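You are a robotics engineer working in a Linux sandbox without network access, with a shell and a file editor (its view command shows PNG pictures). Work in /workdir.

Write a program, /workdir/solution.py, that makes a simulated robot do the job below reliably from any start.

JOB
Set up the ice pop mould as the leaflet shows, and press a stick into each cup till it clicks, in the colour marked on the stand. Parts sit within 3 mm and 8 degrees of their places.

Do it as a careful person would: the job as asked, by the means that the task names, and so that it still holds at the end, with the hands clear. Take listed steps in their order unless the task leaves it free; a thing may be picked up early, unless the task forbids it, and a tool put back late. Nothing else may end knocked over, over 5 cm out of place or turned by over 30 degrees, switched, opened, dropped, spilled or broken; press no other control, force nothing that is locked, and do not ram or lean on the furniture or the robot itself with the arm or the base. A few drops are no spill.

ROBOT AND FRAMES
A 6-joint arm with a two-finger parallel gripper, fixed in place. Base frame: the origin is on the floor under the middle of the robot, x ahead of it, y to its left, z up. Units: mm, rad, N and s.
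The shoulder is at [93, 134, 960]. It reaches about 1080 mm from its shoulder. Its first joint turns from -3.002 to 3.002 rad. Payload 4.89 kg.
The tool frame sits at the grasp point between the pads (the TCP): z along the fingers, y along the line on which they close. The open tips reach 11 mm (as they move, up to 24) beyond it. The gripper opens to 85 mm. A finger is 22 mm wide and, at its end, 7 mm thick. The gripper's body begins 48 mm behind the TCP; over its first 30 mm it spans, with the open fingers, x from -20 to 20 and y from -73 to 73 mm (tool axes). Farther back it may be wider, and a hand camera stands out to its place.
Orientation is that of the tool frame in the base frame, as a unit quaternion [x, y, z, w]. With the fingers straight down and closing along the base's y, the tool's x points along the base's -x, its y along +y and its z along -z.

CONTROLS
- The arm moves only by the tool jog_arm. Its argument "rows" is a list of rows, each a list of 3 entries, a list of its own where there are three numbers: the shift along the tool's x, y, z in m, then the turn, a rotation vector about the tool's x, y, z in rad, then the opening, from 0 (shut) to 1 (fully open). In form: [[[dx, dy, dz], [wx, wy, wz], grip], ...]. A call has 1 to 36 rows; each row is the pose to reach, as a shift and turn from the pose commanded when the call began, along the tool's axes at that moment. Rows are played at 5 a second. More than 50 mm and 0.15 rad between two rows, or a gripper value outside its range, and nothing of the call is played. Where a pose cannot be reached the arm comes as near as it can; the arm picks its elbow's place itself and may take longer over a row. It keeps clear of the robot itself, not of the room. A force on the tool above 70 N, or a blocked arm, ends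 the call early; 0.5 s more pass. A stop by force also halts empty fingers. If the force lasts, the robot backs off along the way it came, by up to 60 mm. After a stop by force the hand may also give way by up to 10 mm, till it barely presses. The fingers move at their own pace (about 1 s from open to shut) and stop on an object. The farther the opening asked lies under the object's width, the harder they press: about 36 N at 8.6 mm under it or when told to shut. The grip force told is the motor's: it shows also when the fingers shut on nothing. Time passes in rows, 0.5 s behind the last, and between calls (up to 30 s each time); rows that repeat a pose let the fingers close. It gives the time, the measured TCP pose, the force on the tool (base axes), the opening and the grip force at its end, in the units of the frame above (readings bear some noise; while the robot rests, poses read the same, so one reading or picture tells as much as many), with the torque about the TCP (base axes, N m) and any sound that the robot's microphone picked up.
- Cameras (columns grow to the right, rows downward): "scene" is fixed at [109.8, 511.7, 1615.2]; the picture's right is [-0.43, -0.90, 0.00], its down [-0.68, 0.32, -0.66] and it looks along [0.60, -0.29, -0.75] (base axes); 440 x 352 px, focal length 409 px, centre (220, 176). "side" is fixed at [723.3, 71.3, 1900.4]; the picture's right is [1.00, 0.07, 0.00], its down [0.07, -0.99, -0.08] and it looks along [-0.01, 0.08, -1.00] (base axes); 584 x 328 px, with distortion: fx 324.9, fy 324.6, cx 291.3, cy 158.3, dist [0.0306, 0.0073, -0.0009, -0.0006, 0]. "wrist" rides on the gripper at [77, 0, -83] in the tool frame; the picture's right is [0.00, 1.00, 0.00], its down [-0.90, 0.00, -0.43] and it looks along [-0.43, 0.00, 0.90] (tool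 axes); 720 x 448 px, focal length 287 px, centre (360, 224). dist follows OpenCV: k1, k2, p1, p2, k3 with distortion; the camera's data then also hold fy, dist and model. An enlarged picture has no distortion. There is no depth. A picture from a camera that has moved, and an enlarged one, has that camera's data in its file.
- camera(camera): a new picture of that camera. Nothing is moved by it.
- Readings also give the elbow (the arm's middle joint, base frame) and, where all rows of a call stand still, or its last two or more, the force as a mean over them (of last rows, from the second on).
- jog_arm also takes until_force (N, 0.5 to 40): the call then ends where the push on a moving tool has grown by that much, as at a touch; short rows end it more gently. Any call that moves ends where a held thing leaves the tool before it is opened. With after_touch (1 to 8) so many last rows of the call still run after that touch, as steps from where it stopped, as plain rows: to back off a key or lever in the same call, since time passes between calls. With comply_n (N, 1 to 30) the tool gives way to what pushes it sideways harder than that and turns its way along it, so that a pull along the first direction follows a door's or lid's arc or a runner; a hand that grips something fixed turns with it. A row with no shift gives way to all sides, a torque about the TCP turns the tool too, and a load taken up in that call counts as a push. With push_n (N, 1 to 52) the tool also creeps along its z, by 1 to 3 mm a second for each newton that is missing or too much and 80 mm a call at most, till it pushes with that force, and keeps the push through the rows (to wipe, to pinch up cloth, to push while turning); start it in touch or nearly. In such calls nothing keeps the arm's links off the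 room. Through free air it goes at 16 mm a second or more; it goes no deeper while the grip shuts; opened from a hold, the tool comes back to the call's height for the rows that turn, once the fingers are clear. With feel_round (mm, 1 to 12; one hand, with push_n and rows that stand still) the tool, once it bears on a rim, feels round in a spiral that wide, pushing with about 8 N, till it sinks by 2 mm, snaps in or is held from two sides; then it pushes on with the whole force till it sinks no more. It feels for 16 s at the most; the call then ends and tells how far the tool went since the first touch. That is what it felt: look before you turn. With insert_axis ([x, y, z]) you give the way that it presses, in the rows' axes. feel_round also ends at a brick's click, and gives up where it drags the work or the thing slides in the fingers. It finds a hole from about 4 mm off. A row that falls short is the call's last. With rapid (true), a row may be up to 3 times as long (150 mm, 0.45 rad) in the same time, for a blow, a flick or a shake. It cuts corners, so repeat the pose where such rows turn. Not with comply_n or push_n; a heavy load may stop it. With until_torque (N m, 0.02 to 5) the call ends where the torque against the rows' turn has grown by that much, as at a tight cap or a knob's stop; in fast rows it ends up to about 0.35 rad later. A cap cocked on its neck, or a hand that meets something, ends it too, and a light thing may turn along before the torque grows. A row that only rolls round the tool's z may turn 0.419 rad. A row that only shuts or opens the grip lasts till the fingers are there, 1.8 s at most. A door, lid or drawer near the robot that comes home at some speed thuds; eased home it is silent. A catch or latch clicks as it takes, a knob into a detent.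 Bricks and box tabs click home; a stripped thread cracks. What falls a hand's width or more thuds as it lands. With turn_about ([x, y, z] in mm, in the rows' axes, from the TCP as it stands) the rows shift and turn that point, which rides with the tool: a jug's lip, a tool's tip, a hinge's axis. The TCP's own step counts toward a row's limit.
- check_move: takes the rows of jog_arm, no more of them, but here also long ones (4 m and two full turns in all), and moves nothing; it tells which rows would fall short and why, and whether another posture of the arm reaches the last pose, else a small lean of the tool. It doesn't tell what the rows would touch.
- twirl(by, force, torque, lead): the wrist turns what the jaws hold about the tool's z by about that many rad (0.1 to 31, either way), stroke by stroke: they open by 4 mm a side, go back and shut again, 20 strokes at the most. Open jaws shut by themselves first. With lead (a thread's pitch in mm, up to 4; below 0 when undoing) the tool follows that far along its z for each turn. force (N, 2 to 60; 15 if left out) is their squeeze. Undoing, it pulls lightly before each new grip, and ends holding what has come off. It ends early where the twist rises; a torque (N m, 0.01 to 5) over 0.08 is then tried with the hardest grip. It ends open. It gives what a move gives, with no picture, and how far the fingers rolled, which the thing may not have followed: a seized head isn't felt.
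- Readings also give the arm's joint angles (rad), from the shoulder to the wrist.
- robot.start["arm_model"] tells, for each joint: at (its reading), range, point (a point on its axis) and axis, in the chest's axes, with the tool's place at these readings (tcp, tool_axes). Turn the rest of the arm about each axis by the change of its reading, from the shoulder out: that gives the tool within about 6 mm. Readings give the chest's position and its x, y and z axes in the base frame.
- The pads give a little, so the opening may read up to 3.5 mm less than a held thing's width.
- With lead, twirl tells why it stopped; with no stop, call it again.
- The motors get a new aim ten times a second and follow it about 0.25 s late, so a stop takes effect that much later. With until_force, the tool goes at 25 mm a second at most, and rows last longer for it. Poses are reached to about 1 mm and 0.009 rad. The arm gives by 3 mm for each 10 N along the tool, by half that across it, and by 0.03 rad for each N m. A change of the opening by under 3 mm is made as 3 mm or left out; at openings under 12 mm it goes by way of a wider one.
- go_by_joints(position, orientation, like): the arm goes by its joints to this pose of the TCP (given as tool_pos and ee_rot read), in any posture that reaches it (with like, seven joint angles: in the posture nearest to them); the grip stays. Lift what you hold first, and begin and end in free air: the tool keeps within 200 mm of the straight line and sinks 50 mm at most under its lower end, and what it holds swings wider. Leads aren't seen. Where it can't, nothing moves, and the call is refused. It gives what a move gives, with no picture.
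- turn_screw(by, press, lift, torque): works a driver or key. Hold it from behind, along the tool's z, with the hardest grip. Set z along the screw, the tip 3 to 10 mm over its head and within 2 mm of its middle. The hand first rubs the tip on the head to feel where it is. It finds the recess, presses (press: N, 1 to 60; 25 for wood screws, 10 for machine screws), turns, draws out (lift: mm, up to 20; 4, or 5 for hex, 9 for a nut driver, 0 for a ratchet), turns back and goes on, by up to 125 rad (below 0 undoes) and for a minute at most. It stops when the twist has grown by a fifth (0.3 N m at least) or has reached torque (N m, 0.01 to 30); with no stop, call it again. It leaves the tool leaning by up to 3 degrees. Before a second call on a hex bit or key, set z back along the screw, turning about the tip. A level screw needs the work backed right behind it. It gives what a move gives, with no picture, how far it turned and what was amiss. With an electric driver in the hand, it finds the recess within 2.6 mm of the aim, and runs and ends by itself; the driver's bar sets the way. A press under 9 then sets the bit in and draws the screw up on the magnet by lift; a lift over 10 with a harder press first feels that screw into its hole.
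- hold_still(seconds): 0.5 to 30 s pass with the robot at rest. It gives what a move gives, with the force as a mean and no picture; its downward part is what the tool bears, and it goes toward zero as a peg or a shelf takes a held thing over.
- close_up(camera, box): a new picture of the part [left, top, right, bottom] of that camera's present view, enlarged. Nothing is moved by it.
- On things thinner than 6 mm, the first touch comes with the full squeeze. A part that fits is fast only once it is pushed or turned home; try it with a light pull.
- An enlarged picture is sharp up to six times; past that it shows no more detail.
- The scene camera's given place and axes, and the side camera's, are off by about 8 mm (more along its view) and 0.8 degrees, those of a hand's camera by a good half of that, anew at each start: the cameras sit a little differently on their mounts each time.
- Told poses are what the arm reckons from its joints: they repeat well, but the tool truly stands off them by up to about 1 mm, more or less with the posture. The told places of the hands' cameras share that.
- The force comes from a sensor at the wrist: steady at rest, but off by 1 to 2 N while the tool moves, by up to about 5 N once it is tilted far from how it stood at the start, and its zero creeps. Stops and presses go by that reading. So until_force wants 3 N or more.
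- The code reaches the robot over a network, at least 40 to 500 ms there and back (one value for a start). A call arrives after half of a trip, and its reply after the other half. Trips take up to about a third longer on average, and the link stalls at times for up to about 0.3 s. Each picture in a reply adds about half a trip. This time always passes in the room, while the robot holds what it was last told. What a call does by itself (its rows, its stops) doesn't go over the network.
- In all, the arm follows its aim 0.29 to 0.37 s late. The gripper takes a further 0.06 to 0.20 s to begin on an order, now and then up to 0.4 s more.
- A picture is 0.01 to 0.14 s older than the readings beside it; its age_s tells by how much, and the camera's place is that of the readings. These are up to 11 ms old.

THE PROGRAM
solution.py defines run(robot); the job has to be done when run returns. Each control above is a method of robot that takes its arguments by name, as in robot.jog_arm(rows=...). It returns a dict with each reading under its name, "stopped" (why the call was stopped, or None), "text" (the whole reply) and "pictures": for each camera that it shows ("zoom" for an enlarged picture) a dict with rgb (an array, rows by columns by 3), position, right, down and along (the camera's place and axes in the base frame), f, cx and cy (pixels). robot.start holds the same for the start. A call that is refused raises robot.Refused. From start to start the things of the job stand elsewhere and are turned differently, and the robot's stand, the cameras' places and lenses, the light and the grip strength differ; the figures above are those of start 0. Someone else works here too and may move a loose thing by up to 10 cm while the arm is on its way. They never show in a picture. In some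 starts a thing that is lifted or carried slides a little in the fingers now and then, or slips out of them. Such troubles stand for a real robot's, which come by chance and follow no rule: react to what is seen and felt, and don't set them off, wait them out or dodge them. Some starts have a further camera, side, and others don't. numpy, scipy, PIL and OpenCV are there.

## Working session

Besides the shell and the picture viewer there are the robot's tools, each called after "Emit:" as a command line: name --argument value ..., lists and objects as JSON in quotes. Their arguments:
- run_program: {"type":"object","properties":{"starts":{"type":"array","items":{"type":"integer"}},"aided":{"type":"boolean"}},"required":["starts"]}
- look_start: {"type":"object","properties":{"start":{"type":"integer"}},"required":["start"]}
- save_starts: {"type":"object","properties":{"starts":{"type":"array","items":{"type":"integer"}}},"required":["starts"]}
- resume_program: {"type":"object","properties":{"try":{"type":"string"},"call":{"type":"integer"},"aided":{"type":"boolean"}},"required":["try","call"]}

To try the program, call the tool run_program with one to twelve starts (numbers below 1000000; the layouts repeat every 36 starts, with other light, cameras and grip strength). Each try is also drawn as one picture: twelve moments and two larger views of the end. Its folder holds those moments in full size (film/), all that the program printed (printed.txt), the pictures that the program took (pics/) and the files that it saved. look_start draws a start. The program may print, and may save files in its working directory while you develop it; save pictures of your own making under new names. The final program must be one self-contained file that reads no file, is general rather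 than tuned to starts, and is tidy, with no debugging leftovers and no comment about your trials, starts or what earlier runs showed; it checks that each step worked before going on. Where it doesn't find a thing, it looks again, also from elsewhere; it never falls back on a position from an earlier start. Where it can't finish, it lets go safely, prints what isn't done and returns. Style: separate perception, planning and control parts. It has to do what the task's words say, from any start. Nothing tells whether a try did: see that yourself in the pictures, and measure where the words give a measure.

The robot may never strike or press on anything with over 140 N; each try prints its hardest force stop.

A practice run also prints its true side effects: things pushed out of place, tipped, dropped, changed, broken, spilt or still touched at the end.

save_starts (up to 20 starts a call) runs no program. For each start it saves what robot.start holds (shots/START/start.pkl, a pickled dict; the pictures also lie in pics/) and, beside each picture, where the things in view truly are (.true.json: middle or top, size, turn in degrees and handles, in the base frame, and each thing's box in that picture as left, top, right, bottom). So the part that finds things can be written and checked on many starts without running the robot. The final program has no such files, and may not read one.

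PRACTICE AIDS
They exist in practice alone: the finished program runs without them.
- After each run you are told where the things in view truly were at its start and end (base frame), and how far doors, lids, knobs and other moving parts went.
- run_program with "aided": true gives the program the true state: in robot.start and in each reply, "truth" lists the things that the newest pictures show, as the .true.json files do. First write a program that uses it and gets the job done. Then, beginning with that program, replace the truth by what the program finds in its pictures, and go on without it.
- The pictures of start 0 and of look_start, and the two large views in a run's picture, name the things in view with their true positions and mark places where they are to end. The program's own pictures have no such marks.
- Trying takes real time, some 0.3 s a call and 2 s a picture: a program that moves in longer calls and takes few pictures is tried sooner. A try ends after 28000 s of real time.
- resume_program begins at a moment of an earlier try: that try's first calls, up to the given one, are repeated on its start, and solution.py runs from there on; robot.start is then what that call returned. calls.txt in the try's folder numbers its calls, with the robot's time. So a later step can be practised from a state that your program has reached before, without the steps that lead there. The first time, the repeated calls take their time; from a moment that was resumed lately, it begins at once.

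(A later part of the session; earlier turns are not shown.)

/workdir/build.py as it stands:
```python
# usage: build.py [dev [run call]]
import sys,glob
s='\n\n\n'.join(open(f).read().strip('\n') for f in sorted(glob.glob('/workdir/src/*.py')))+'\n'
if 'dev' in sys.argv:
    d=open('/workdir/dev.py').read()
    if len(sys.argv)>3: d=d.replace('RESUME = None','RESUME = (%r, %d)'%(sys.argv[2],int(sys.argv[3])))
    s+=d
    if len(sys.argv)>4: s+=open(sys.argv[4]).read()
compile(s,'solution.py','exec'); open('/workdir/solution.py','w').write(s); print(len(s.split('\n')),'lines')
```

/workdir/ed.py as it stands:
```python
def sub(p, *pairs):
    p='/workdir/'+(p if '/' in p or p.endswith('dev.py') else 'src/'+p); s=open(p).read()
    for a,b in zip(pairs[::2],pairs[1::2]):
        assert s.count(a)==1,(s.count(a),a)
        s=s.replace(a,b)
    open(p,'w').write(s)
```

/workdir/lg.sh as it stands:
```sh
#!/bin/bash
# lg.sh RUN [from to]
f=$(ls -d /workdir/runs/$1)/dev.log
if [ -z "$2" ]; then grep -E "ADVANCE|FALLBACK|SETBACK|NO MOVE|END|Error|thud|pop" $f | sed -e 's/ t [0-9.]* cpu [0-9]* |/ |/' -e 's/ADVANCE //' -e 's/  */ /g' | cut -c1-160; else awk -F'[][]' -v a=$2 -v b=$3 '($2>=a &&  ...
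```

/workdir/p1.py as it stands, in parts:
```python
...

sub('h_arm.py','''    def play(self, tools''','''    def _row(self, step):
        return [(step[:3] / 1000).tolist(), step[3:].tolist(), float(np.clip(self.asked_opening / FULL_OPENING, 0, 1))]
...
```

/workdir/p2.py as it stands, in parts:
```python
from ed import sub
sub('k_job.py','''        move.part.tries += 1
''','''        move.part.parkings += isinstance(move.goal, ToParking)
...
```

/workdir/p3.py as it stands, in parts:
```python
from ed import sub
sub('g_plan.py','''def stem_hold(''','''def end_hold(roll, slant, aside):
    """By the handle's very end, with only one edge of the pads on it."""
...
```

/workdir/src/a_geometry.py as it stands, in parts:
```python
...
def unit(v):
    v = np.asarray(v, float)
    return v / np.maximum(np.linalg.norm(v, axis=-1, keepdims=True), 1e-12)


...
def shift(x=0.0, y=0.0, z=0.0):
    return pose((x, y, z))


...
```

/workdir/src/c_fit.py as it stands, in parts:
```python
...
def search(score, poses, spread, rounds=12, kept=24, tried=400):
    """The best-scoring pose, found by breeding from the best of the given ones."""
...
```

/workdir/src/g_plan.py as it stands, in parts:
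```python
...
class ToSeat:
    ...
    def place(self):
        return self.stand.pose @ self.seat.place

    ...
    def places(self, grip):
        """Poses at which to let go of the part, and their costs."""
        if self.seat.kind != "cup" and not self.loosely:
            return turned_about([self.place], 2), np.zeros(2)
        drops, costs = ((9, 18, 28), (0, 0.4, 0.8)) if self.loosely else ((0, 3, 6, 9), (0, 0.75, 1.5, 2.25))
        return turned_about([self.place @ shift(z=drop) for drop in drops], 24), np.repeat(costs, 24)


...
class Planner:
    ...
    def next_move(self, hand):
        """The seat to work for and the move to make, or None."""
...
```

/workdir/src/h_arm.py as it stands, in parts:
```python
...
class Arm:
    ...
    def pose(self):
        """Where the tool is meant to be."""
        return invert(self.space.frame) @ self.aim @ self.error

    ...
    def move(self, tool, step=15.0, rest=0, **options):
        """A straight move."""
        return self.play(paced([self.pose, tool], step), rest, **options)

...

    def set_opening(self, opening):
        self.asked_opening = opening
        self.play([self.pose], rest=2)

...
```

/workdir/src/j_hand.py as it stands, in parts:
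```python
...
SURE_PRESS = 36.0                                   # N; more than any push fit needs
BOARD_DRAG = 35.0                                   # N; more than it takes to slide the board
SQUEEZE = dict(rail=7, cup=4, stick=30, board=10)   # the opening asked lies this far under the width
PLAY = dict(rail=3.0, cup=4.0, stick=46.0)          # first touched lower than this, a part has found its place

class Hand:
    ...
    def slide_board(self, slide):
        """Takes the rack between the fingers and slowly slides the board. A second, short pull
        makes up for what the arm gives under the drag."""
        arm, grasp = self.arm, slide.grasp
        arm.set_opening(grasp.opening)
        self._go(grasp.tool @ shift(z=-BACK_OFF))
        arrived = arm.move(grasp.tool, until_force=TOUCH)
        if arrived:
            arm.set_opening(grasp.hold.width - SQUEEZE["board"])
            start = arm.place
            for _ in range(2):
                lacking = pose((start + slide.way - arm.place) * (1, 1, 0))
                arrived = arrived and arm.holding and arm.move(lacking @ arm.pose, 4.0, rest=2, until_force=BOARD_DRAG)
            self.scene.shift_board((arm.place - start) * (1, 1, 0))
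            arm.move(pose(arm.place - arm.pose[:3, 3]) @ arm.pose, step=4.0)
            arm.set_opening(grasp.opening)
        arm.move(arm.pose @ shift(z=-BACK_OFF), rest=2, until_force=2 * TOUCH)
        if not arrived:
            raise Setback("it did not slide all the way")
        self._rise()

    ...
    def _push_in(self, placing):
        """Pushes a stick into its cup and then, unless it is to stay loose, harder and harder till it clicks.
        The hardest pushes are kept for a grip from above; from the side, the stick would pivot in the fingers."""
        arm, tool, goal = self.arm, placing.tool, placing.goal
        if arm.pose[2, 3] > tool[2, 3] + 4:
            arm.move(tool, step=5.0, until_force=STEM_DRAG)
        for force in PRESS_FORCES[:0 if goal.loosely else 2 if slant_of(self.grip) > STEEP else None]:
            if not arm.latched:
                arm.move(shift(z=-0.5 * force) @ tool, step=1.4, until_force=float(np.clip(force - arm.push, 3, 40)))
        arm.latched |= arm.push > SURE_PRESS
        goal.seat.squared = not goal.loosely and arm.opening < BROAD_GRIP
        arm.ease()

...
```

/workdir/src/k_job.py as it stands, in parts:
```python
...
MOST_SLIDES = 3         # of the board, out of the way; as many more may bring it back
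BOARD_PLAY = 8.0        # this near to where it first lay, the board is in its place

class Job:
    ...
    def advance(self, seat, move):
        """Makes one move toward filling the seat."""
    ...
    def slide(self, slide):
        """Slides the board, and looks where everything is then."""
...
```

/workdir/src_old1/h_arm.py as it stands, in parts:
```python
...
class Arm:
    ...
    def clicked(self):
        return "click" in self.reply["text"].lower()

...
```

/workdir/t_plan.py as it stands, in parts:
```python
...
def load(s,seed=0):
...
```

View /workdir/runs/030_start117/film.png

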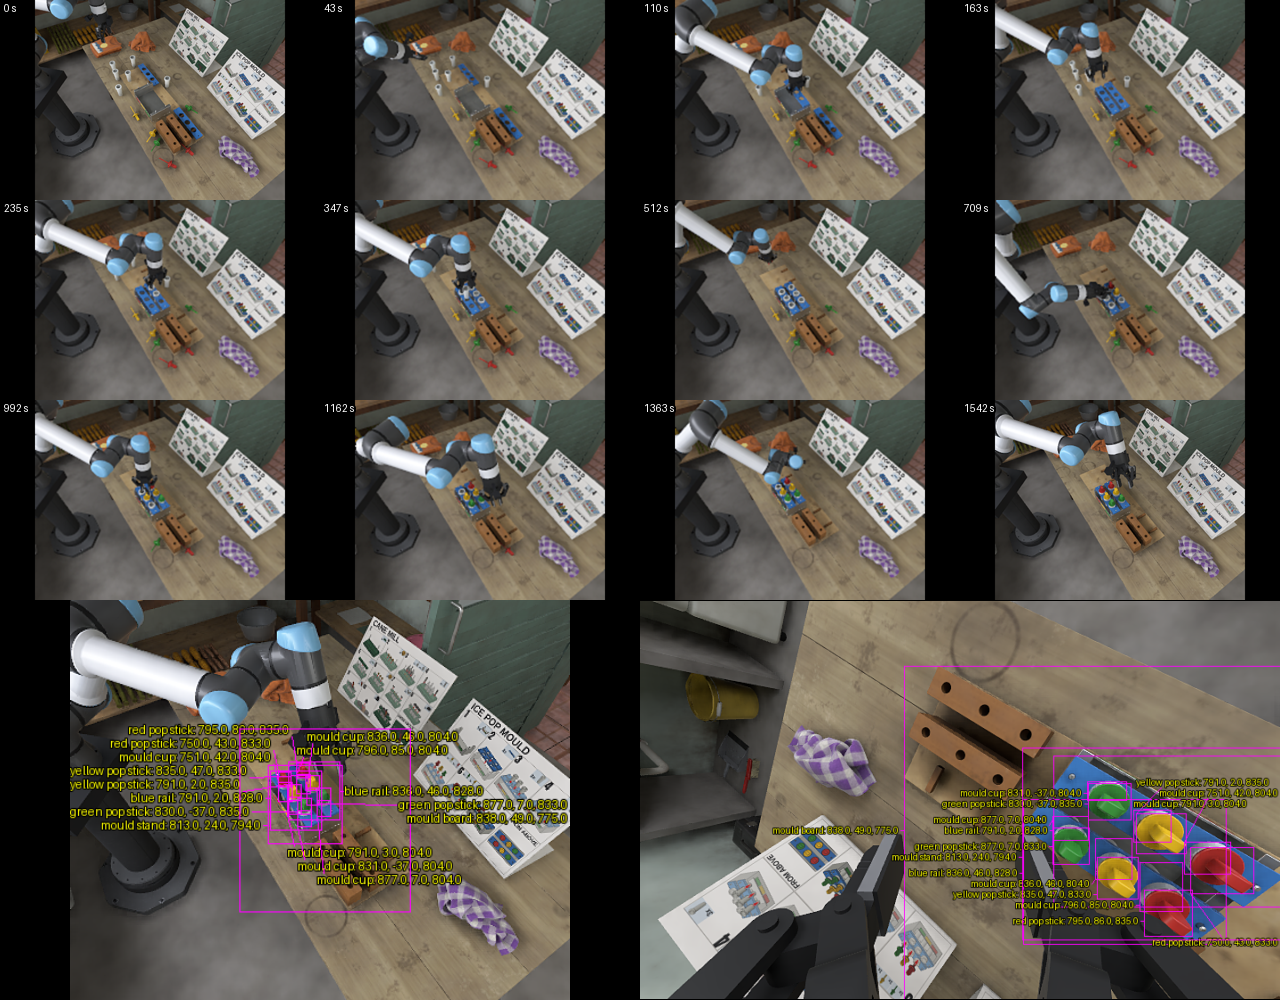

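```bash
cd /workdir && cat > /tmp/h.py <<'EOF'
import pickle,sys,collections
for s in sys.argv[1:]:
    d=pickle.load(open(f'/workdir/runs/{s}/rec.pkl','rb'))
    h=[(r['n'],r['reply'].get('heard'),round(r['reply']['ft_force'][2],0) if 'ft_force' in r['reply'] else None) for r in d['rec'] if r['reply'].get('heard')]
    mx=max(abs(x) for r in d['rec'] if 'ft_force' in r['reply'] for x in r['reply']['ft_force'])
    print(s,'maxF',mx,[(n,str(t)[:22]) for n,t,f in h])
EOF
python3 /tmp/h.py $(for s in $(seq 108 119); do echo 030_start$s; done)
```

```text
030_start108 maxF 11.1 [(222, 'snap'), (241, 'snap'), (259, 'snap'), (307, 'snap'), (325, 'snap'), (344, 'snap')]
030_start109 maxF 30.3 [(192, 'snap'), (225, 'snap'), (269, 'snap'), (303, 'snap'), (321, 'snap'), (369, 'snap')]
030_start110 maxF 21.7 [(240, 'snap'), (257, 'snap'), (289, 'snap'), (308, 'snap'), (342, 'snap'), (399, 'snap')]
030_start111 maxF 13.0 [(204, 'snap'), (241, 'snap'), (286, 'snap'), (319, 'snap'), (366, 'snap'), (398, 'snap')]
030_start112 maxF 12.9 [(190, 'snap'), (225, 'snap'), (253, 'snap'), (287, 'snap'), (370, 'snap'), (420, 'snap')]
030_start113 maxF 30.2 [(215, 'snap'), (242, 'snap'), (260, 'snap'), (309, 'snap'), (340, 'snap'), (374, 'snap')]
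030_start114 maxF 20.7 [(263, 'snap'), (281, 'snap'), (329, 'snap'), (377, 'snap'), (421, 'snap'), (472, 'snap')]
030_start115 maxF 22.1 [(227, 'snap'), (246, 'snap'), (264, 'snap'), (283, 'snap'), (303, 'snap'), (333, 'snap')]
030_start116 maxF 11.4 [(243, 'snap'), (271, 'snap'), (289, 'snap'), (337, 'snap'), (367, 'snap'), (384, 'snap')]
030_start117 maxF 14.9 [(206, 'snap'), (259, 'snap'), (303, 'snap'), (338, 'snap'), (381, 'snap'), (476, 'snap')]
030_start118 maxF 8.6 [(234, 'snap'), (252, 'snap'), (284, 'snap'), (337, 'snap'), (363, 'snap'), (408, 'snap')]
030_start119 maxF 15.2 [(264, 'snap'), (298, 'snap'), (326, 'snap'), (373, 'snap'), (402, 'thud'), (452, 'snap'), (498, 'snap')]
```

```bash
cd /workdir && ls runs | tr '\n' ' ' | cut -c1-3000; echo; cat > /tmp/z.py <<'EOF'
import pickle,sys,glob
for f in sorted(glob.glob('/workdir/runs/02[2-6]*/rec.pkl'))[:6]:
    d=pickle.load(open(f,'rb'))
    t=[r['reply']['truth'] for r in d['rec'] if r['reply'].get('truth')]
    if t: print(f,[x for x in t[-1] if 'stick' in str(x)][:2])
EOF
python3 /tmp/z.py | cut -c1-900
```

```text
003_start0 004_start2 005_start2 006_start2 007_start0 008_start0 008_start1 008_start2 008_start3 008_start4 008_start5 009_start12 009_start14 009_start19 009_start24 009_start27 009_start30 010_start0 011_start0 012_start0 013_start0 014_start0 015_start0 016_start0 017_start0 018_start1 018_start2 018_start3 019_start12 019_start14 019_start19 019_start2 019_start7 019_start9 020_start2 021_start7 022_start10 022_start11 022_start12 022_start13 022_start14 022_start15 022_start19 022_start4 022_start5 022_start6 022_start7 022_start8 023_start4 023_start5 024_start10 024_start11 024_start12 024_start13 024_start14 024_start15 024_start19 024_start2 024_start5 024_start6 024_start7 024_start8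 025_start36 025_start37 025_start39 025_start45 025_start52 025_start53 025_start54 025_start56 025_start57 025_start58 025_start59 025_start60 026_start40 026_start61 026_start62 026_start63 026_start64 026_start65 026_start66 026_start67 026_start68 026_start69 026_start70 026_start71 027_start104 027_start74 027_start77 027_start78 027_start79 027_start80 027_start82 027_start83 027_start84 027_start85 027_start86 027_start87 028_start45 029_start45 030_start108 030_start109 030_start110 030_start111 030_start112 030_start113 030_start114 030_start115 030_start116 030_start117 030_start118 030_start119 

/workdir/runs/022_start10/rec.pkl [{'name': 'red pop stick', 'centre': [936.0, -290.0, 763.0], 'size': [39.0, 39.0, 99.0], 'yaw': 38.0, 'tilt': 107, 'foot_top_z': [730.0, 796.0]}, {'name': 'yellow pop stick', 'centre': [785.0, -159.0, 763.0], 'size': [39.0, 39.0, 99.0], 'yaw': -58.0, 'tilt': 107, 'foot_top_z': [730.0, 796.0]}]
/workdir/runs/022_start11/rec.pkl [{'name': 'red pop stick', 'centre': [858.0, -264.0, 763.0], 'size': [39.0, 39.0, 99.0], 'yaw': 155.0, 'tilt': 107, 'foot_top_z': [730.0, 796.0]}, {'name': 'yellow pop stick', 'centre': [787.0, -202.0, 763.0], 'size': [39.0, 39.0, 99.0], 'yaw': -21.0, 'tilt': 107, 'foot_top_z': [730.0, 796.0]}]
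/workdir/runs/022_start12/rec.pkl [{'name': 'red pop stick', 'centre': [861.0, -164.0, 763.0], 'size': [39.0, 39.0, 99.0], 'yaw': -28.0, 'tilt': 107, 'foot_top_z': [730.0, 796.0]}, {'name': 'yellow pop stick', 'centre': [724.0, -70.0, 763.0], 'size': [39.0, 39.0, 99.0], 'yaw': -137.0, 'tilt': 107, 'foot_top_z': [730.0, 796.0]}]
/workdir/runs/022_start13/rec.pkl [{'name': 'red pop stick', 'centre': [988.0, -184.0, 763.0], 'size': [39.0, 39.0, 99.0], 'yaw': -144.0, 'tilt': 107, 'foot_top_z': [730.0, 796.0]}, {'name': 'yellow pop stick', 'centre': [813.0, -44.0, 804.0], 'size': [39.0, 39.0, 99.0], 'yaw': 63.0, 'tilt': 3, 'foot_top_z': [754.0, 855.0]}]
/workdir/runs/022_start14/rec.pkl [{'name': 'red pop stick', 'centre': [976.0, -12.0, 799.0], 'size': [39.0, 39.0, 99.0], 'yaw': 170.0, 'tilt': 0, 'foot_top_z': [750.0, 849.0]}, {'name': 'yellow pop stick', 'centre': [906.0, 8.0, 804.0], 'size': [39.0, 39.0, 99.0], 'yaw': -45.0, 'tilt': 0, 'foot_top_z': [755.0, 854.0]}]
/workdir/runs/022_start15/rec.pkl [{'name': 'red pop stick', 'centre': [983.0, -122.0, 762.0], 'size': [39.0, 39.0, 99.0], 'yaw': -130.0, 'tilt': 104, 'foot_top_z': [728.0, 797.0]}, {'name': 'yellow pop stick', 'centre': [673.0, -15.0, 763.0], 'size': [39.0, 39.0, 99.0], 'yaw': 54.0, 'tilt': 107, 'foot_top_z': [730.0, 796.0]}]
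```

```bash
cd /workdir && ./lg.sh 030_start117 193 222; ./lg.sh 030_start117 461 482
```

```text
[193] ADVANCE back left stick cpu 143 | stick red [-400. 25.2 17.3] yaw 148.9 tilt 106.7 head 150 -> ToSeat loosely cost 3.5+2.6 w 12/40 slant 68 lean 39/68
[194] jog 3 {} [-362.6 3.4 190. ] F [-1.1 -0.3 -0.2] op 40.0 ff 0.0 
[196] confirm True stick red [-399.2 24.3 17.1] yaw 148.2 tilt 107.5 head 150 moved [-0.5 -0.4 -1.1 0.1 -0.8 0.2] edges 0.82/131 share 0.99/1.00
[198] jog 6 { 5.0} [-426.4 39.3 27.6] F [ 2.5 -0.8 -1.3] op 40.0 ff 0.1 
[199] jog 3 {} [-425.8 40.4 27.4] F [ 2.3 -0.9 -1.3] op 11.9 ff 28.2 
[200] jog 7 { 10.0} [-426.1 39.5 67.8] F [ 2.1 -1. -2.5] op 11.9 ff 28.6 
[201] confirm True stick red [-400. 24.2 57.5] yaw 149.5 tilt 105.8 head 150 moved [ 0.9 -0.3 0.5 -0.1 1.6 0.1] edges 0.94/111 share 0.99/0.75
[203] confirm True stick red [-55.8 32.8 186.5] yaw -105.2 tilt 0.7 head -123 moved [-0.4 0. 0. 0.1 0.8 -0.1] edges 0.94/111 share 0.98/0.71
[203] mould True [-0.5 -1. 10.1] yaw 0.25
[203] follow [-0. -0.3 9.8]
[203] hover: tool [-60.5 13.9 142.7] part [-56.1 31.6 114.8] lean 66 grip [18. 0.2 28. ] slant 65.9 off [-0.2 -0.2 -1. -0.4 0.7 0.1]
[205] jog 17 { 5.0} [-60.5 14.3 141.4] F [-3. 2.8 -2.6] op 11.9 ff 28.7 
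[206] jog 3 {} [-60.5 14.3 141.4] F [-2.8 2.7 -2.3] op 20.9 ff 0.1 heard: snap
[207] jog 8 { 10.0} [-71.5 -29.9 161.2] F [-1.9 2.3 -2.9] op 20.9 ff 0.0 
[208] confirm True stick red [-56.7 32.4 105.5] yaw -101.9 tilt 2.3 head 101 moved [-0.5 -0.8 -7.9 0.9 -2.1 3. ] edges 0.80/51 share 0.39/0.74
[209] ADVANCE back left stick cpu 152 | stick red [-56.7 32.4 105.5] yaw -101.9 tilt 2.3 head 101 -> ToSeat in place cost 0.4+0.8 w 12/26 slant 0 lean 2/0
[210] jog 3 {} [-72.2 -29.8 189.8] F [-2.5 2.6 -2.8] op 26.1 ff 0.1 
[212] confirm True stick red [-55.8 33.2 105.5] yaw -104.5 tilt 2.8 head 74 moved [-1. 0.7 0. -1.1 -0.7 -2.6] edges 0.88/88 share 0.99/0.67
[214] jog 6 { 5.0} [-55.2 34.1 143.8] F [ 0.5 -0.5 0.4] op 26.1 ff 0.0 
[215] jog 3 {} [-55.3 34.2 143.9] F [ 0.1 -0.4 0.9] op 11.9 ff 29.1 
[217] jog 3 {} [-57.3 31.2 144.1] F [ 0.5 -0.8 0.3] op 20.9 ff 0.1 
[218] jog 8 { 10.0} [-57.8 31.7 193.9] F [-0.4 -1.2 0. ] op 20.9 ff 0.0 
[219] confirm True stick red [-56.8 31.6 104.8] yaw 174.9 tilt 1.4 head 12 moved [ 0.8 0. -1. 0.4 -1.3 -5.2] edges 0.91/88 share 0.99/0.67
[219] SEATED back left stick
[219] mould True [-0.2 0.6 9.9] yaw 0.07
[219] follow [-0.1 0.2 9.9]
[219] ADVANCE back middle stick cpu 167 | stick yellow [ 17.2 -124.5 20. ] yaw -172.4 tilt 107.1 head 1 -> ToParking cost 1.0+2.2 w 17/40 slant 97 lean 18/10
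[220] jog 3 {} [-57.7 31.7 193.9] F [ 0.1 -1.1 -0.1] op 40.0 ff 0.1 
[222] confirm True stick yellow [ 15.7 -124. 19. ] yaw 175.9 tilt 106.5 head 1 moved [ 1.3 0.6 -1.1 -0. -0.6 3.4] edges 0.78/151 share 0.60/1.00
[461] ADVANCE front left stick cpu 370 | stick red [-327.6 224.4 16.9] yaw -31.7 tilt 106.8 head -30 -> ToSeat cost 3.7+2.4 w 12/40 slant 60 lean 47/60
[462] jog 3 {} [-361.9 245.2 190.4] F [ 1.3 -0.9 0.4] op 40.0 ff 0.0 
[464] confirm True stick red [-328.6 225.4 17.2] yaw -28.1 tilt 107.3 head -30 moved [-0.2 -0.4 -1.3 0. -0.4 -1.1] edges 0.94/147 share 0.99/1.00
[466] jog 6 { 5.0} [-298. 206.9 26.9] F [-1.7 -0.3 2.3] op 40.0 ff 0.1 
[467] jog 3 {} [-297.6 207.8 26.6] F [-1.3 0.6 2.6] op 11.9 ff 28.8 
[468] jog 7 { 10.0} [-297.8 207.6 66.2] F [-1.5 0.2 1.7] op 11.9 ff 29.3 
[469] confirm True stick red [-328.2 225.2 56.7] yaw -30.6 tilt 107.5 head -29 moved [ 0.3 -0.2 0.1 0.3 -0.2 -0. ] edges 0.94/113 share 0.99/0.76
[471] confirm True stick red [-102.6 -30.9 178.3] yaw -179.6 tilt 0.8 head 179 moved [-0.1 0.1 0.3 -0.1 0.6 -0. ] edges 0.85/111 share 0.99/0.76
[471] mould True [-43.8 0.5 8.8] yaw 0.30
[471] follow [-44.5 0.5 9.1]
[471] hover: tool [-119.8 -32.1 135.9] part [-100.5 -31.8 105. ] lean 60 grip [17.2 0.1 32.1] slant 60.0 off [-0.3 -0.9 2.7 0.1 0.7 0. ]
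[473] jog 17 { 5.0} [-118.2 -32.1 139.9] F [ 1.6 0.8 -2.2] op 11.9 ff 28.4 stopped in row 17: force
[474] jog 1 { 18.0} [-118.3 -32.2 139.7] F [2. 1. 6.9] op 11.9 ff 28.4 
[475] jog 8 { 7.1} [-118.5 -32.3 139.7] F [ 2. 1.3 -1.4] op 11.9 ff 28.9 stopped in row 6: force
[476] jog 14 { 25.4} [-118.4 -32.2 138.1] F [ 2. 0.8 -3.1] op 11.9 ff 28.7 heard: snap / stopped in row 12: force
[477] jog 3 {} [-118.3 -32.2 138.5] F [ 1.7 0.8 -2.5] op 20.9 ff 0.0 
[478] jog 8 { 10.0} [-161.5 -32.6 163.5] F [ 1.9 0.6 -3.4] op 20.9 ff 0.2 
[479] confirm True stick red [-99.6 -31.6 104.8] yaw 179.9 tilt 0.8 head -142 moved [-1. -0.2 -2.9 -0.5 0.6 -0.4] edges 0.77/49 share 0.43/0.67
[479] SEATED front left stick
[479] mould True [-44.7 0.4 9.1] yaw 0.11
[479] follow [-44.6 0.4 9.1]
```

```bash
cd /workdir && cat > /tmp/h2.py <<'EOF'
import pickle,sys,re
for s in sys.argv[1:]:
    d=pickle.load(open(f'/workdir/runs/{s}/rec.pkl','rb'))
    log=open(f'/workdir/runs/{s}/dev.log').read().split('\n')
    adv=[(int(re.match(r'\[(\d+)\]',l).group(1)),l) for l in log if 'ADVANCE' in l]
    out=[]
    for r in d['rec']:
        if r['reply'].get('heard') and 'snap' in str(r['reply']['heard']):
            a=[l for n,l in adv if n<r['n']][-1]
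            name=' '.join(w[0] for w in a.split('ADVANCE ')[1].split(' ')[:2])
            out.append('%s:%s'%(name.replace(' ',''),'press%.0f'%r['kw']['until_force'] if 'until_force' in r['kw'] else 'DROP' if r['reply']['finger_force']<1 else 'other'))
    print(s,out)
EOF
python3 /tmp/h2.py $(for s in $(seq 108 119); do echo 030_start$s; done)
```

```text
030_start108 ['bl:press7', 'bm:press7', 'br:press7', 'fl:press8', 'fm:press8', 'fr:press23']
030_start109 ['bl:press32', 'bm:press13', 'br:press13', 'fl:press6', 'fm:press13', 'fr:press7']
030_start110 ['bl:press13', 'bm:press23', 'br:press7', 'fl:press23', 'fm:DROP', 'fr:press14']
030_start111 ['bl:press8', 'bm:press23', 'br:press14', 'fl:DROP', 'fm:DROP', 'fr:press14']
030_start112 ['bl:press9', 'bm:press24', 'br:press17', 'fl:press24', 'fr:press25', 'fm:press9']
030_start113 ['bl:DROP', 'bm:press7', 'br:press24', 'fl:press14', 'fm:press13', 'fr:press32']
030_start114 ['bl:press15', 'bm:press7', 'br:press24', 'fl:press8', 'fm:press12', 'fr:press23']
030_start115 ['bl:press24', 'bm:press7', 'br:press7', 'fl:press7', 'fm:press5', 'fr:press7']
030_start116 ['bl:press14', 'bm:press14', 'br:press7', 'fl:press24', 'fm:press8', 'fr:DROP']
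030_start117 ['bl:DROP', 'bm:press14', 'br:press14', 'fm:DROP', 'fr:DROP', 'fl:press25']
030_start118 ['bl:press5', 'bm:press5', 'br:DROP', 'fl:press13', 'fm:other', 'fr:press13']
030_start119 ['bl:press14', 'bm:DROP', 'br:press23', 'fl:press14', 'fm:press7', 'fr:press7']
```

```bash
cd /workdir && cat > /tmp/z2.py <<'EOF'
import pickle,sys,glob,re,collections
import numpy as np
c=collections.Counter()
for f in sorted(glob.glob('/workdir/runs/02[4-6]*/rec.pkl')):
    d=pickle.load(open(f,'rb'))
    log=open(f.replace('rec.pkl','dev.log')).read().split('\n')
    R={r['n']:r for r in d['rec']}
    for l in log:
        if 'ADVANCE' in l and 'in place' in l:
            n=int(re.match(r'\[(\d+)\]',l).group(1))
            snapped=any('snap' in str(R[k]['reply'].get('heard')) for k in range(n-5,n+1) if k in R)
            P=np.array([float(x) for x in re.search(r'stick \w+ \[([^\]]*)\]',l).group(1).split()])
            for k in range(n+1,n+6):
                if k in R and R[k]['name']=='camera' and R[k]['reply'].get('truth'):
                    p=R[k]['frame'][:3,:3]@P+R[k]['frame'][:3,3]
                    t=min((x for x in R[k]['reply']['truth'] if 'stick' in x['name']),key=lambda x:np.linalg.norm(np.array(x['centre'])-p))
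                    c[(snapped,t['centre'][2])]+=1; break
print(sorted(c.items()))
EOF
python3 /tmp/z2.py
cat > /tmp/e.py <<'EOF'
from ed import sub
sub('j_hand.py',
'''            if not arm.latched:
                arm.move(shift(z=-0.5 * force) @ tool, step=1.4, until_force=float(np.clip(force - arm.push, 3, 40)))
''','''            arm.move(shift(z=-0.5 * force) @ tool, step=1.4, until_force=float(np.clip(force - arm.push, 3, 40)))
            if arm.latched:
                break
''')
EOF
PYTHONPATH=/workdir python3 /tmp/e.py
cat > x_one.py <<'EOF'

def experiment(job, rec):
    for _ in range(COUNT):
        job.advance(*job.planner.next_move(job.arm.pose))
COUNT = 1
EOF
python3 build.py dev 030_start117 209 x_one.py; sed -n 205,211p runs/030_start117/calls.txt | cut -c1-150
```

```text
[((False, 835.0), 19), ((False, 836.0), 13), ((False, 837.0), 23), ((False, 838.0), 6), ((False, 839.0), 2), ((False, 840.0), 2), ((False, 841.0), 3), ((False, 843.0), 1), ((False, 844.0), 1), ((False, 845.0), 7), ((False, 846.0), 11), ((False, 847.0), 10), ((False, 848.0), 6), ((False, 849.0), 2), ((False, 850.0), 1), ((False, 860.0), 4), ((True, 834.0), 11), ((True, 835.0), 11)]
2565 lines
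205 570.4 s jog_arm
206 572.0 s jog_arm
207 575.2 s jog_arm
208 575.3 s camera
209 578.8 s jog_arm
210 586.8 s jog_arm
211 590.4 s jog_arm
```

Emit:
resume_program --try "030_start117" --call 209 --aided false

```text
start 117: the program ran to its end; ended at 612 s after 12 calls; force stops 0; side effects: none; picture: runs/031_start117/film.png
truly, at the start (base frame, mm): blue rail middle [725.0, 252.0, 766.0], turned -45.0 degrees; blue rail middle [1044.0, -66.0, 766.0], turned -45.0 degrees; mould cup middle [523.0, 183.0, 781.0], turned -130.0 degrees; mould cup middle [593.0, 337.0, 781.0], turned -176.0 degrees; mould cup middle [590.0, 59.0, 781.0], turned -135.0 degrees; mould cup middle [612.0, 181.0, 790.0], turned -69.0 degrees; mould cup middle [474.0, 253.0, 781.0], turned 159.0 degrees; mould cup middle [872.0, 194.0, 781.0], turned -59.0 degrees; red pop stick middle [1058.0, -219.0, 763.0], turned -28.0 degrees; yellow pop stick middle [862.0, -189.0, 762.0], turned 3.0 degrees; green pop stick middle [1056.0, 29.0, 763.0], turned 144.0 degrees; red pop stick middle [979.0, -314.0, 763.0], turned -11.0 degrees; yellow pop stick middle [729.0, -71.0, 763.0], turned -44.0 degrees; green pop stick middle [898.0, -236.0, 763.0], turned 75.0 degrees; folded orange t-shirt middle [322.0, 481.0, 771.0], turned -44.0 degrees; folded orange t-shirt middle [319.0, 482.0, 750.0], turned -46.0 degrees
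truly, at the end (base frame, mm): blue rail middle [836.0, 43.0, 828.0], turned -45.0 degrees; blue rail middle [791.0, -2.0, 828.0], turned -45.0 degrees; mould cup middle [791.0, -1.0, 804.0], turned -109.0 degrees; mould cup middle [751.0, 38.0, 804.0], turned 138.0 degrees; mould cup middle [796.0, 83.0, 804.0], turned 137.0 degrees; mould cup middle [836.0, 43.0, 804.0], turned -45.0 degrees; mould cup middle [830.0, -42.0, 804.0], turned 148.0 degrees; mould cup middle [876.0, 4.0, 804.0], turned -82.0 degrees; red pop stick middle [1058.0, -219.0, 763.0], turned -28.0 degrees; yellow pop stick middle [862.0, -189.0, 762.0], turned 3.0 degrees; green pop stick middle [1056.0, 29.0, 763.0], turned 144.0 degrees; red pop stick middle [795.0, 84.0, 833.0], turned 135.0 degrees; yellow pop stick middle [729.0, -71.0, 763.0], turned -44.0 degrees; green pop stick middle [898.0, -236.0, 763.0], turned 75.0 degrees; mould stand middle [813.0, 21.0, 794.0], turned -45.0 degrees; mould board middle [838.0, 46.0, 775.0], turned -45.0 degrees
```

```bash
cd /workdir && grep -E "SURVEY|SLIDE" runs/030_start117/dev.log | cut -c1-150; ./lg.sh 030_start117 413 423; ./lg.sh 030_start117 502 512; ./lg.sh 031_start117 216 221
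```

```text
[25] SURVEY 10 views; marks ['red', 'yellow', 'green'] seated 0 loose 14 board [0. 0.] yaw -0.0
[175] SURVEY 10 views; marks ['red', 'yellow', 'green'] seated 8 loose 6 board [0.  0.3] yaw -0.1
[413] SURVEY 9 views; marks ['red', 'yellow', 'green'] seated 13 loose 1 board [0.1 0.5] yaw -0.1
[413] ADVANCE SLIDE [-48.    0.1   0. ] hold (190, 25.5, 71.0) lean 10 op 54
[445] SURVEY 10 views; marks ['red', 'yellow', 'green'] seated 13 loose 1 board [-46.2  -0.4] yaw 0.2
[502] SURVEY 10 views; marks ['red', 'yellow', 'green'] seated 14 loose 0 board [-46.2  -0.5] yaw 0.2
[502] ADVANCE SLIDE [46.2  0.5  0. ] hold (190, 25.5, 71.0) lean 10 op 54
[532] SURVEY 9 views; marks ['red', 'yellow', 'green'] seated 14 loose 0 board [-2.3  2. ] yaw 0.2
[413] mould True [-0.1 0.6 9.8] yaw 0.08
[413] SURVEY 9 views; marks ['red', 'yellow', 'green'] seated 13 loose 1 board [0.1 0.5] yaw -0.1
[413] NO MOVE
[413] ADVANCE SLIDE [-48. 0.1 0. ] hold (190, 25.5, 71.0) lean 10 op 54
[414] jog 3 {} [340.5 -39.5 310.6] F [ 0.1 0.3 -1.5] op 53.9 ff 0.0 
[416] jog 6 { 5.0} [188.5 25.9 80. ] F [ 0.2 -0.2 0.8] op 53.9 ff 0.0 
[417] jog 3 {} [188.7 25. 80.1] F [-0.3 -3.5 2.3] op 40.0 ff 28.5 
[418] jog 16 { 35.0} [146.2 25.2 80.3] F [16.4 1.1 0.7] op 40.0 ff 28.7 
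[419] jog 4 { 35.0} [141.1 25.2 80.6] F [17.3 -0.1 0.2] op 40.0 ff 28.5 
[421] jog 3 {} [140.7 25.7 80.6] F [ 0.6 -0.6 0.3] op 53.9 ff 0.0 
[422] jog 8 { 10.0} [132. 26.4 130.1] F [ 0.5 -0.2 0.4] op 53.9 ff 0.0 
[502] mould True [-45.6 0.4 9.9] yaw 0.19
[502] SURVEY 10 views; marks ['red', 'yellow', 'green'] seated 14 loose 0 board [-46.2 -0.5] yaw 0.2
[502] ADVANCE SLIDE [46.2 0.5 0. ] hold (190, 25.5, 71.0) lean 10 op 54
[503] jog 3 {} [341.1 -39.4 310.6] F [0.8 0.2 0.2] op 53.9 ff 0.0 
[505] jog 6 { 5.0} [142.4 26.7 79.2] F [ 0.6 -0.7 0.8] op 53.9 ff 0.1 
[506] jog 3 {} [142.2 25.3 79.5] F [-0.6 -3.7 2.5] op 40.0 ff 28.7 
[507] jog 16 { 35.0} [182.1 28.2 79.3] F [-17.5 -3.5 3. ] op 40.0 ff 28.8 
[508] jog 4 { 35.0} [187.8 27.4 79.4] F [-17.2 1.3 3.3] op 40.0 ff 28.1 
[510] jog 3 {} [187.8 27.4 79.4] F [ 0.1 -0.5 0.8] op 53.9 ff 0.1 
[511] jog 8 { 10.0} [179.3 28.4 128.8] F [ 0.4 -1.1 0.7] op 53.9 ff 0.0 
[217] jog 8 { 14.2} [-56.8 31.2 142.6] F [ 0.4 -0.1 8.9] op 11.9 ff 29.3 
[219] jog 3 {} [-56.8 31.2 142.7] F [ 0.8 -0.6 -0.3] op 20.9 ff 0.2 
[220] jog 8 { 10.0} [-58. 30.7 192.8] F [ 0.3 -0.3 -0.3] op 20.9 ff 0.0 
[221] confirm True stick red [-56.4 31.8 103.2] yaw 176.1 tilt 0.9 head -10 moved [ 0.3 -0.2 -0.8 -0.1 -0.9 -3.9] edges 0.89/89 share 0.99/0.67
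[221] SEATED back left stick
[221] mould True [0.2 0.5 9.8] yaw 0.10
[221] follow [0.1 0.1 9.8]
[221] END cpu 11
```

```bash
cd /workdir && cat > /tmp/e.py <<'EOF'
from ed import sub
sub('j_hand.py',
'''BOARD_DRAG = 35.0                                   # N; more than it takes to slide the board
''','''BOARD_DRAG = 35.0                                   # N; more than it takes to slide the board
PAD_GIVE = 1.7                                      # the board lags this far behind the pads that drag it
''',
'''            start = arm.place
            for _ in range(2):
                lacking = pose((start + slide.way - arm.place) * (1, 1, 0))
''','''            arm.relax()
            start = arm.place
            for _ in range(2):
                lacking = pose((start + slide.way + PAD_GIVE * unit(slide.way) - arm.place) * (1, 1, 0))
''',
'''            arm.move(pose(arm.place - arm.pose[:3, 3]) @ arm.pose, step=4.0)
''','''            arm.relax()
''',
'''        """Pushes a stick into its cup and then, unless it is to stay loose, harder and harder till it clicks.
''','''        """Pushes a stick into its cup and then, unless it is to stay loose, harder and harder till it has clicked.
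''')
sub('h_arm.py',
'''    def set_opening(self, opening):''','''    def relax(self):
        """Stops pushing in any direction, without leaving the place."""
        self.move(pose(self.place - self.pose[:3, 3]) @ self.pose, step=4.0, rest=1)

    def set_opening(self, opening):''')
sub('k_job.py','BOARD_PLAY = 8.0 ','BOARD_PLAY = 3.0 ')
sub('g_plan.py',
'''        drops, costs = ((9, 18, 28), (0, 0.4, 0.8)) if self.loosely else ((0, 3, 6, 9), (0, 0.75, 1.5, 2.25))
''','''        drops, costs = ((5, 9, 18, 28), (0, 0.6, 1.0, 1.4)) if self.loosely else ((0, 3, 6, 9), (0, 0.75, 1.5, 2.25))
''')
EOF
PYTHONPATH=/workdir python3 /tmp/e.py && python3 build.py dev && awk 'length>120 {print FILENAME": "FNR": "length}' src/*.py
```

```text
2566 lines
```

Emit:
run_program --starts '[153,147,120,121,122,123]' --aided false

```text
start 153: the program ran to its end; ended at 1667 s after 576 calls; force stops 0; side effects: none; picture: runs/032_start153/film.png
truly, at the start (base frame, mm): blue rail middle [725.0, 252.0, 766.0], turned -45.0 degrees; blue rail middle [1044.0, -66.0, 766.0], turned -45.0 degrees; mould cup middle [523.0, 183.0, 781.0], turned -130.0 degrees; mould cup middle [593.0, 337.0, 781.0], turned -176.0 degrees; mould cup middle [590.0, 59.0, 781.0], turned -135.0 degrees; mould cup middle [612.0, 181.0, 790.0], turned -69.0 degrees; mould cup middle [474.0, 253.0, 781.0], turned 159.0 degrees; mould cup middle [872.0, 194.0, 781.0], turned -59.0 degrees; red pop stick middle [1058.0, -219.0, 763.0], turned -28.0 degrees; yellow pop stick middle [862.0, -189.0, 762.0], turned 3.0 degrees; green pop stick middle [1056.0, 29.0, 763.0], turned 144.0 degrees; red pop stick middle [979.0, -314.0, 763.0], turned -11.0 degrees; yellow pop stick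 middle [729.0, -71.0, 763.0], turned -44.0 degrees; green pop stick middle [898.0, -236.0, 763.0], turned 75.0 degrees; folded orange t-shirt middle [322.0, 481.0, 771.0], turned -44.0 degrees; folded orange t-shirt middle [319.0, 482.0, 750.0], turned -46.0 degrees
truly, at the end (base frame, mm): blue rail middle [839.0, 44.0, 828.0], turned -45.0 degrees; blue rail middle [793.0, -1.0, 828.0], turned 135.0 degrees; mould cup middle [793.0, -2.0, 804.0], turned -95.0 degrees; mould cup middle [753.0, 39.0, 804.0], turned 133.0 degrees; mould cup middle [799.0, 83.0, 804.0], turned -166.0 degrees; mould cup middle [840.0, 44.0, 804.0], turned -93.0 degrees; mould cup middle [833.0, -41.0, 804.0], turned 107.0 degrees; mould cup middle [878.0, 3.0, 804.0], turned 13.0 degrees; red pop stick middle [753.0, 40.0, 833.0], turned 135.0 degrees; yellow pop stick middle [793.0, -2.0, 834.0], turned -45.0 degrees; green pop stick middle [879.0, 2.0, 834.0], turned -45.0 degrees; red pop stick middle [799.0, 83.0, 834.0], turned 134.0 degrees; yellow pop stick middle [839.0, 44.0, 833.0], turned 135.0 degrees; green pop stick middle [833.0, -40.0, 834.0], turned 135.0 degrees; mould stand middle [815.0, 21.0, 794.0], turned -45.0 degrees; mould board middle [840.0, 46.0, 775.0], turned -45.0 degrees
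front right cup: the move was cut short
The mould is set up.

start 147: the program ran to its end; ended at 1192 s after 467 calls; force stops 0; side effects: none; picture: runs/032_start147/film.png
truly, at the start (base frame, mm): blue rail middle [619.0, 429.0, 766.0], turned -45.0 degrees; blue rail middle [938.0, 110.0, 766.0], turned -45.0 degrees; mould cup middle [368.0, 368.0, 781.0], turned 88.0 degrees; mould cup middle [528.0, 371.0, 790.0], turned 146.0 degrees; mould cup middle [555.0, 177.0, 781.0], turned -77.0 degrees; mould cup middle [423.0, 437.0, 781.0], turned -144.0 degrees; mould cup middle [495.0, 533.0, 781.0], turned 52.0 degrees; mould cup middle [684.0, 506.0, 781.0], turned -164.0 degrees; red pop stick middle [1007.0, -37.0, 763.0], turned -139.0 degrees; yellow pop stick middle [644.0, 75.0, 763.0], turned -19.0 degrees; green pop stick middle [888.0, -118.0, 763.0], turned -54.0 degrees; red pop stick middle [938.0, -88.0, 762.0], turned 161.0 degrees; yellow pop stick middle [748.0, 7.0, 763.0], turned -16.0 degrees; green pop stick middle [838.0, -54.0, 763.0], turned 141.0 degrees; mould stand middle [707.0, 198.0, 794.0], turned -45.0 degrees; mould board middle [732.0, 223.0, 775.0], turned -45.0 degrees
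truly, at the end (base frame, mm): blue rail middle [730.0, 221.0, 828.0], turned -45.0 degrees; blue rail middle [685.0, 175.0, 828.0], turned 135.0 degrees; mould cup middle [646.0, 214.0, 804.0], turned -20.0 degrees; mould cup middle [691.0, 260.0, 804.0], turned 118.0 degrees; mould cup middle [731.0, 221.0, 804.0], turned -47.0 degrees; mould cup middle [771.0, 181.0, 804.0], turned 168.0 degrees; mould cup middle [685.0, 175.0, 804.0], turned 45.0 degrees; mould cup middle [725.0, 136.0, 804.0], turned 146.0 degrees; red pop stick middle [691.0, 260.0, 834.0], turned -45.0 degrees; yellow pop stick middle [731.0, 221.0, 834.0], turned -44.0 degrees; green pop stick middle [770.0, 182.0, 833.0], turned 135.0 degrees; red pop stick middle [645.0, 215.0, 833.0], turned 135.0 degrees; yellow pop stick middle [686.0, 174.0, 834.0], turned -46.0 degrees; green pop stick middle [726.0, 135.0, 833.0], turned -45.0 degrees; mould board middle [732.0, 223.0, 775.0], turned -45.0 degrees; mould stand middle [707.0, 198.0, 794.0], turned -45.0 degrees
front middle stick: the move was cut short
The mould is set up.

start 120: the program ran to its end; ended at 1428 s after 531 calls; force stops 0; side effects: none; picture: runs/032_start120/film.png
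truly, at the start (base frame, mm): blue rail middle [690.0, 287.0, 766.0], turned -45.0 degrees; blue rail middle [1008.0, -31.0, 766.0], turned -45.0 degrees; mould cup middle [544.0, 175.0, 781.0], turned -22.0 degrees; mould cup middle [441.0, 253.0, 781.0], turned 154.0 degrees; mould cup middle [593.0, 40.0, 781.0], turned -99.0 degrees; mould cup middle [564.0, 253.0, 790.0], turned -41.0 degrees; mould cup middle [528.0, 332.0, 781.0], turned 150.0 degrees; mould cup middle [910.0, 183.0, 781.0], turned 38.0 degrees; red pop stick middle [861.0, -164.0, 763.0], turned -28.0 degrees; yellow pop stick middle [724.0, -70.0, 763.0], turned -137.0 degrees; green pop stick middle [1100.0, -233.0, 763.0], turned -161.0 degrees; red pop stick middle [1011.0, -141.0, 804.0], turned -45.0 degrees; yellow pop stick middle [766.0, -127.0, 763.0], turned 105.0 degrees; green pop stick middle [1101.0, -154.0, 763.0], turned 59.0 degrees
truly, at the end (base frame, mm): blue rail middle [800.0, 77.0, 828.0], turned -45.0 degrees; blue rail middle [754.0, 33.0, 828.0], turned -45.0 degrees; mould cup middle [800.0, 77.0, 804.0], turned -70.0 degrees; mould cup middle [754.0, 32.0, 804.0], turned 135.0 degrees; mould cup middle [761.0, 117.0, 804.0], turned -54.0 degrees; mould cup middle [840.0, 37.0, 804.0], turned 4.0 degrees; mould cup middle [716.0, 72.0, 804.0], turned 139.0 degrees; mould cup middle [795.0, -7.0, 804.0], turned -15.0 degrees; red pop stick middle [715.0, 73.0, 834.0], turned 134.0 degrees; yellow pop stick middle [800.0, 77.0, 834.0], turned 134.0 degrees; green pop stick middle [840.0, 37.0, 834.0], turned -44.0 degrees; red pop stick middle [761.0, 116.0, 834.0], turned -46.0 degrees; yellow pop stick middle [754.0, 31.0, 833.0], turned -45.0 degrees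; green pop stick middle [796.0, -7.0, 834.0], turned 135.0 degrees; mould board middle [801.0, 80.0, 775.0], turned -45.0 degrees; mould stand middle [777.0, 56.0, 794.0], turned -45.0 degrees
The mould is set up.

start 121: the program ran to its end; ended at 1327 s after 469 calls; force stops 0; side effects: none; picture: runs/032_start121/film.png
truly, at the start (base frame, mm): blue rail middle [619.0, 287.0, 766.0], turned -45.0 degrees; blue rail middle [938.0, -31.0, 766.0], turned -45.0 degrees; mould cup middle [478.0, 359.0, 781.0], turned 82.0 degrees; mould cup middle [390.0, 240.0, 781.0], turned -15.0 degrees; mould cup middle [513.0, 82.0, 781.0], turned -17.0 degrees; mould cup middle [426.0, 139.0, 781.0], turned 48.0 degrees; mould cup middle [517.0, 294.0, 790.0], turned -17.0 degrees; mould cup middle [699.0, 338.0, 781.0], turned 2.0 degrees; red pop stick middle [988.0, -184.0, 763.0], turned -144.0 degrees; yellow pop stick middle [813.0, -44.0, 804.0], turned 63.0 degrees; green pop stick middle [833.0, -264.0, 763.0], turned -46.0 degrees; red pop stick middle [786.0, -224.0, 763.0], turned 77.0 degrees; yellow pop stick middle [614.0, 5.0, 763.0], turned 117.0 degrees; green pop stick middle [827.0, -164.0, 804.0], turned 166.0 degrees; mould stand middle [707.0, 57.0, 794.0], turned -45.0 degrees
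truly, at the end (base frame, mm): blue rail middle [730.0, 79.0, 828.0], turned -45.0 degrees; blue rail middle [684.0, 34.0, 828.0], turned 135.0 degrees; mould cup middle [644.0, 74.0, 804.0], turned 78.0 degrees; mould cup middle [723.0, -7.0, 804.0], turned 131.0 degrees; mould cup middle [730.0, 79.0, 804.0], turned -62.0 degrees; mould cup middle [685.0, 33.0, 804.0], turned -5.0 degrees; mould cup middle [769.0, 39.0, 804.0], turned -19.0 degrees; mould cup middle [690.0, 117.0, 804.0], turned 62.0 degrees; red pop stick middle [643.0, 74.0, 834.0], turned 135.0 degrees; yellow pop stick middle [731.0, 78.0, 833.0], turned 135.0 degrees; green pop stick middle [724.0, -8.0, 833.0], turned 136.0 degrees; red pop stick middle [691.0, 117.0, 834.0], turned -45.0 degrees; yellow pop stick middle [684.0, 33.0, 834.0], turned -45.0 degrees; green pop stick middle [770.0, 39.0, 834.0], turned 135.0 degrees; mould board middle [732.0, 81.0, 775.0], turned -45.0 degrees; mould stand middle [707.0, 57.0, 794.0], turned -45.0 degrees
front left cup: the move was cut short
back left stick: the move was cut short
front right stick: the move was cut short
The mould is set up.

start 122: the program ran to its end; ended at 1224 s after 502 calls; force stops 0; side effects: none; picture: runs/032_start122/film.png
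truly, at the start (base frame, mm): blue rail middle [725.0, 393.0, 766.0], turned -45.0 degrees; blue rail middle [1044.0, 75.0, 766.0], turned -45.0 degrees; mould cup middle [501.0, 320.0, 756.0], turned -55.0 degrees; mould cup middle [664.0, 363.0, 790.0], turned -42.0 degrees; mould cup middle [665.0, 115.0, 781.0], turned 139.0 degrees; mould cup middle [555.0, 479.0, 781.0], turned -85.0 degrees; mould cup middle [527.0, 414.0, 781.0], turned 59.0 degrees; mould cup middle [944.0, 267.0, 781.0], turned -49.0 degrees; red pop stick middle [976.0, -12.0, 799.0], turned 170.0 degrees; yellow pop stick middle [906.0, 8.0, 804.0], turned -45.0 degrees; green pop stick middle [1084.0, -89.0, 763.0], turned -140.0 degrees; red pop stick middle [980.0, -163.0, 763.0], turned 167.0 degrees; yellow pop stick middle [761.0, 20.0, 763.0], turned 150.0 degrees; green pop stick middle [876.0, -74.0, 763.0], turned 83.0 degrees; folded orange t-shirt middle [322.0, 622.0, 771.0], turned -44.0 degrees; folded orange t-shirt middle [319.0, 623.0, 750.0], turned -46.0 degrees
truly, at the end (base frame, mm): blue rail middle [836.0, 184.0, 828.0], turned -45.0 degrees; blue rail middle [790.0, 140.0, 828.0], turned -45.0 degrees; mould cup middle [828.0, 100.0, 804.0], turned 51.0 degrees; mould cup middle [837.0, 185.0, 804.0], turned -78.0 degrees; mould cup middle [797.0, 224.0, 804.0], turned -173.0 degrees; mould cup middle [750.0, 179.0, 804.0], turned -144.0 degrees; mould cup middle [876.0, 144.0, 804.0], turned -54.0 degrees; mould cup middle [790.0, 139.0, 804.0], turned -92.0 degrees; red pop stick middle [797.0, 224.0, 834.0], turned 135.0 degrees; yellow pop stick middle [837.0, 184.0, 834.0], turned -44.0 degrees; green pop stick middle [876.0, 144.0, 833.0], turned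 135.0 degrees; red pop stick middle [751.0, 178.0, 834.0], turned 135.0 degrees; yellow pop stick middle [790.0, 139.0, 834.0], turned 134.0 degrees; green pop stick middle [829.0, 100.0, 834.0], turned -45.0 degrees; mould board middle [838.0, 187.0, 775.0], turned -45.0 degrees; mould stand middle [813.0, 163.0, 794.0], turned -45.0 degrees
front left stick: the stick is not seen in the fingers
The mould is set up.

start 123: the program ran to its end; ended at 995 s after 402 calls; force stops 0; side effects: none; picture: runs/032_start123/film.png
truly, at the start (base frame, mm): blue rail middle [619.0, 358.0, 766.0], turned -45.0 degrees; blue rail middle [938.0, 40.0, 766.0], turned -45.0 degrees; mould cup middle [368.0, 291.0, 781.0], turned 155.0 degrees; mould cup middle [452.0, 216.0, 781.0], turned -31.0 degrees; mould cup middle [796.0, 291.0, 781.0], turned 177.0 degrees; mould cup middle [397.0, 363.0, 756.0], turned -145.0 degrees; mould cup middle [503.0, 455.0, 781.0], turned -50.0 degrees; mould cup middle [846.0, 207.0, 781.0], turned 81.0 degrees; red pop stick middle [983.0, -122.0, 762.0], turned -130.0 degrees; yellow pop stick middle [673.0, -15.0, 763.0], turned 54.0 degrees; green pop stick middle [843.0, -190.0, 763.0], turned -129.0 degrees; red pop stick middle [940.0, -71.0, 804.0], turned -45.0 degrees; yellow pop stick middle [849.0, 21.0, 804.0], turned -45.0 degrees; green pop stick middle [941.0, -174.0, 759.0], turned -3.0 degrees; mould stand middle [707.0, 127.0, 794.0], turned -45.0 degrees; mould board middle [732.0, 152.0, 775.0], turned -45.0 degrees
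truly, at the end (base frame, mm): blue rail middle [730.0, 150.0, 828.0], turned -45.0 degrees; blue rail middle [685.0, 104.0, 828.0], turned -45.0 degrees; mould cup middle [685.0, 104.0, 804.0], turned 96.0 degrees; mould cup middle [770.0, 110.0, 804.0], turned -60.0 degrees; mould cup middle [690.0, 189.0, 804.0], turned 176.0 degrees; mould cup middle [724.0, 64.0, 804.0], turned 49.0 degrees; mould cup middle [645.0, 143.0, 804.0], turned -149.0 degrees; mould cup middle [730.0, 150.0, 804.0], turned 58.0 degrees; red pop stick middle [645.0, 144.0, 833.0], turned 135.0 degrees; yellow pop stick middle [685.0, 103.0, 834.0], turned -45.0 degrees; green pop stick middle [770.0, 110.0, 834.0], turned -45.0 degrees; red pop stick middle [691.0, 189.0, 834.0], turned -44.0 degrees; yellow pop stick middle [730.0, 150.0, 833.0], turned -44.0 degrees; green pop stick middle [723.0, 64.0, 833.0], turned 135.0 degrees; mould board middle [732.0, 152.0, 775.0], turned -45.0 degrees; mould stand middle [707.0, 127.0, 794.0], turned -45.0 degrees
back right cup: the move was cut short
The mould is set up.
```

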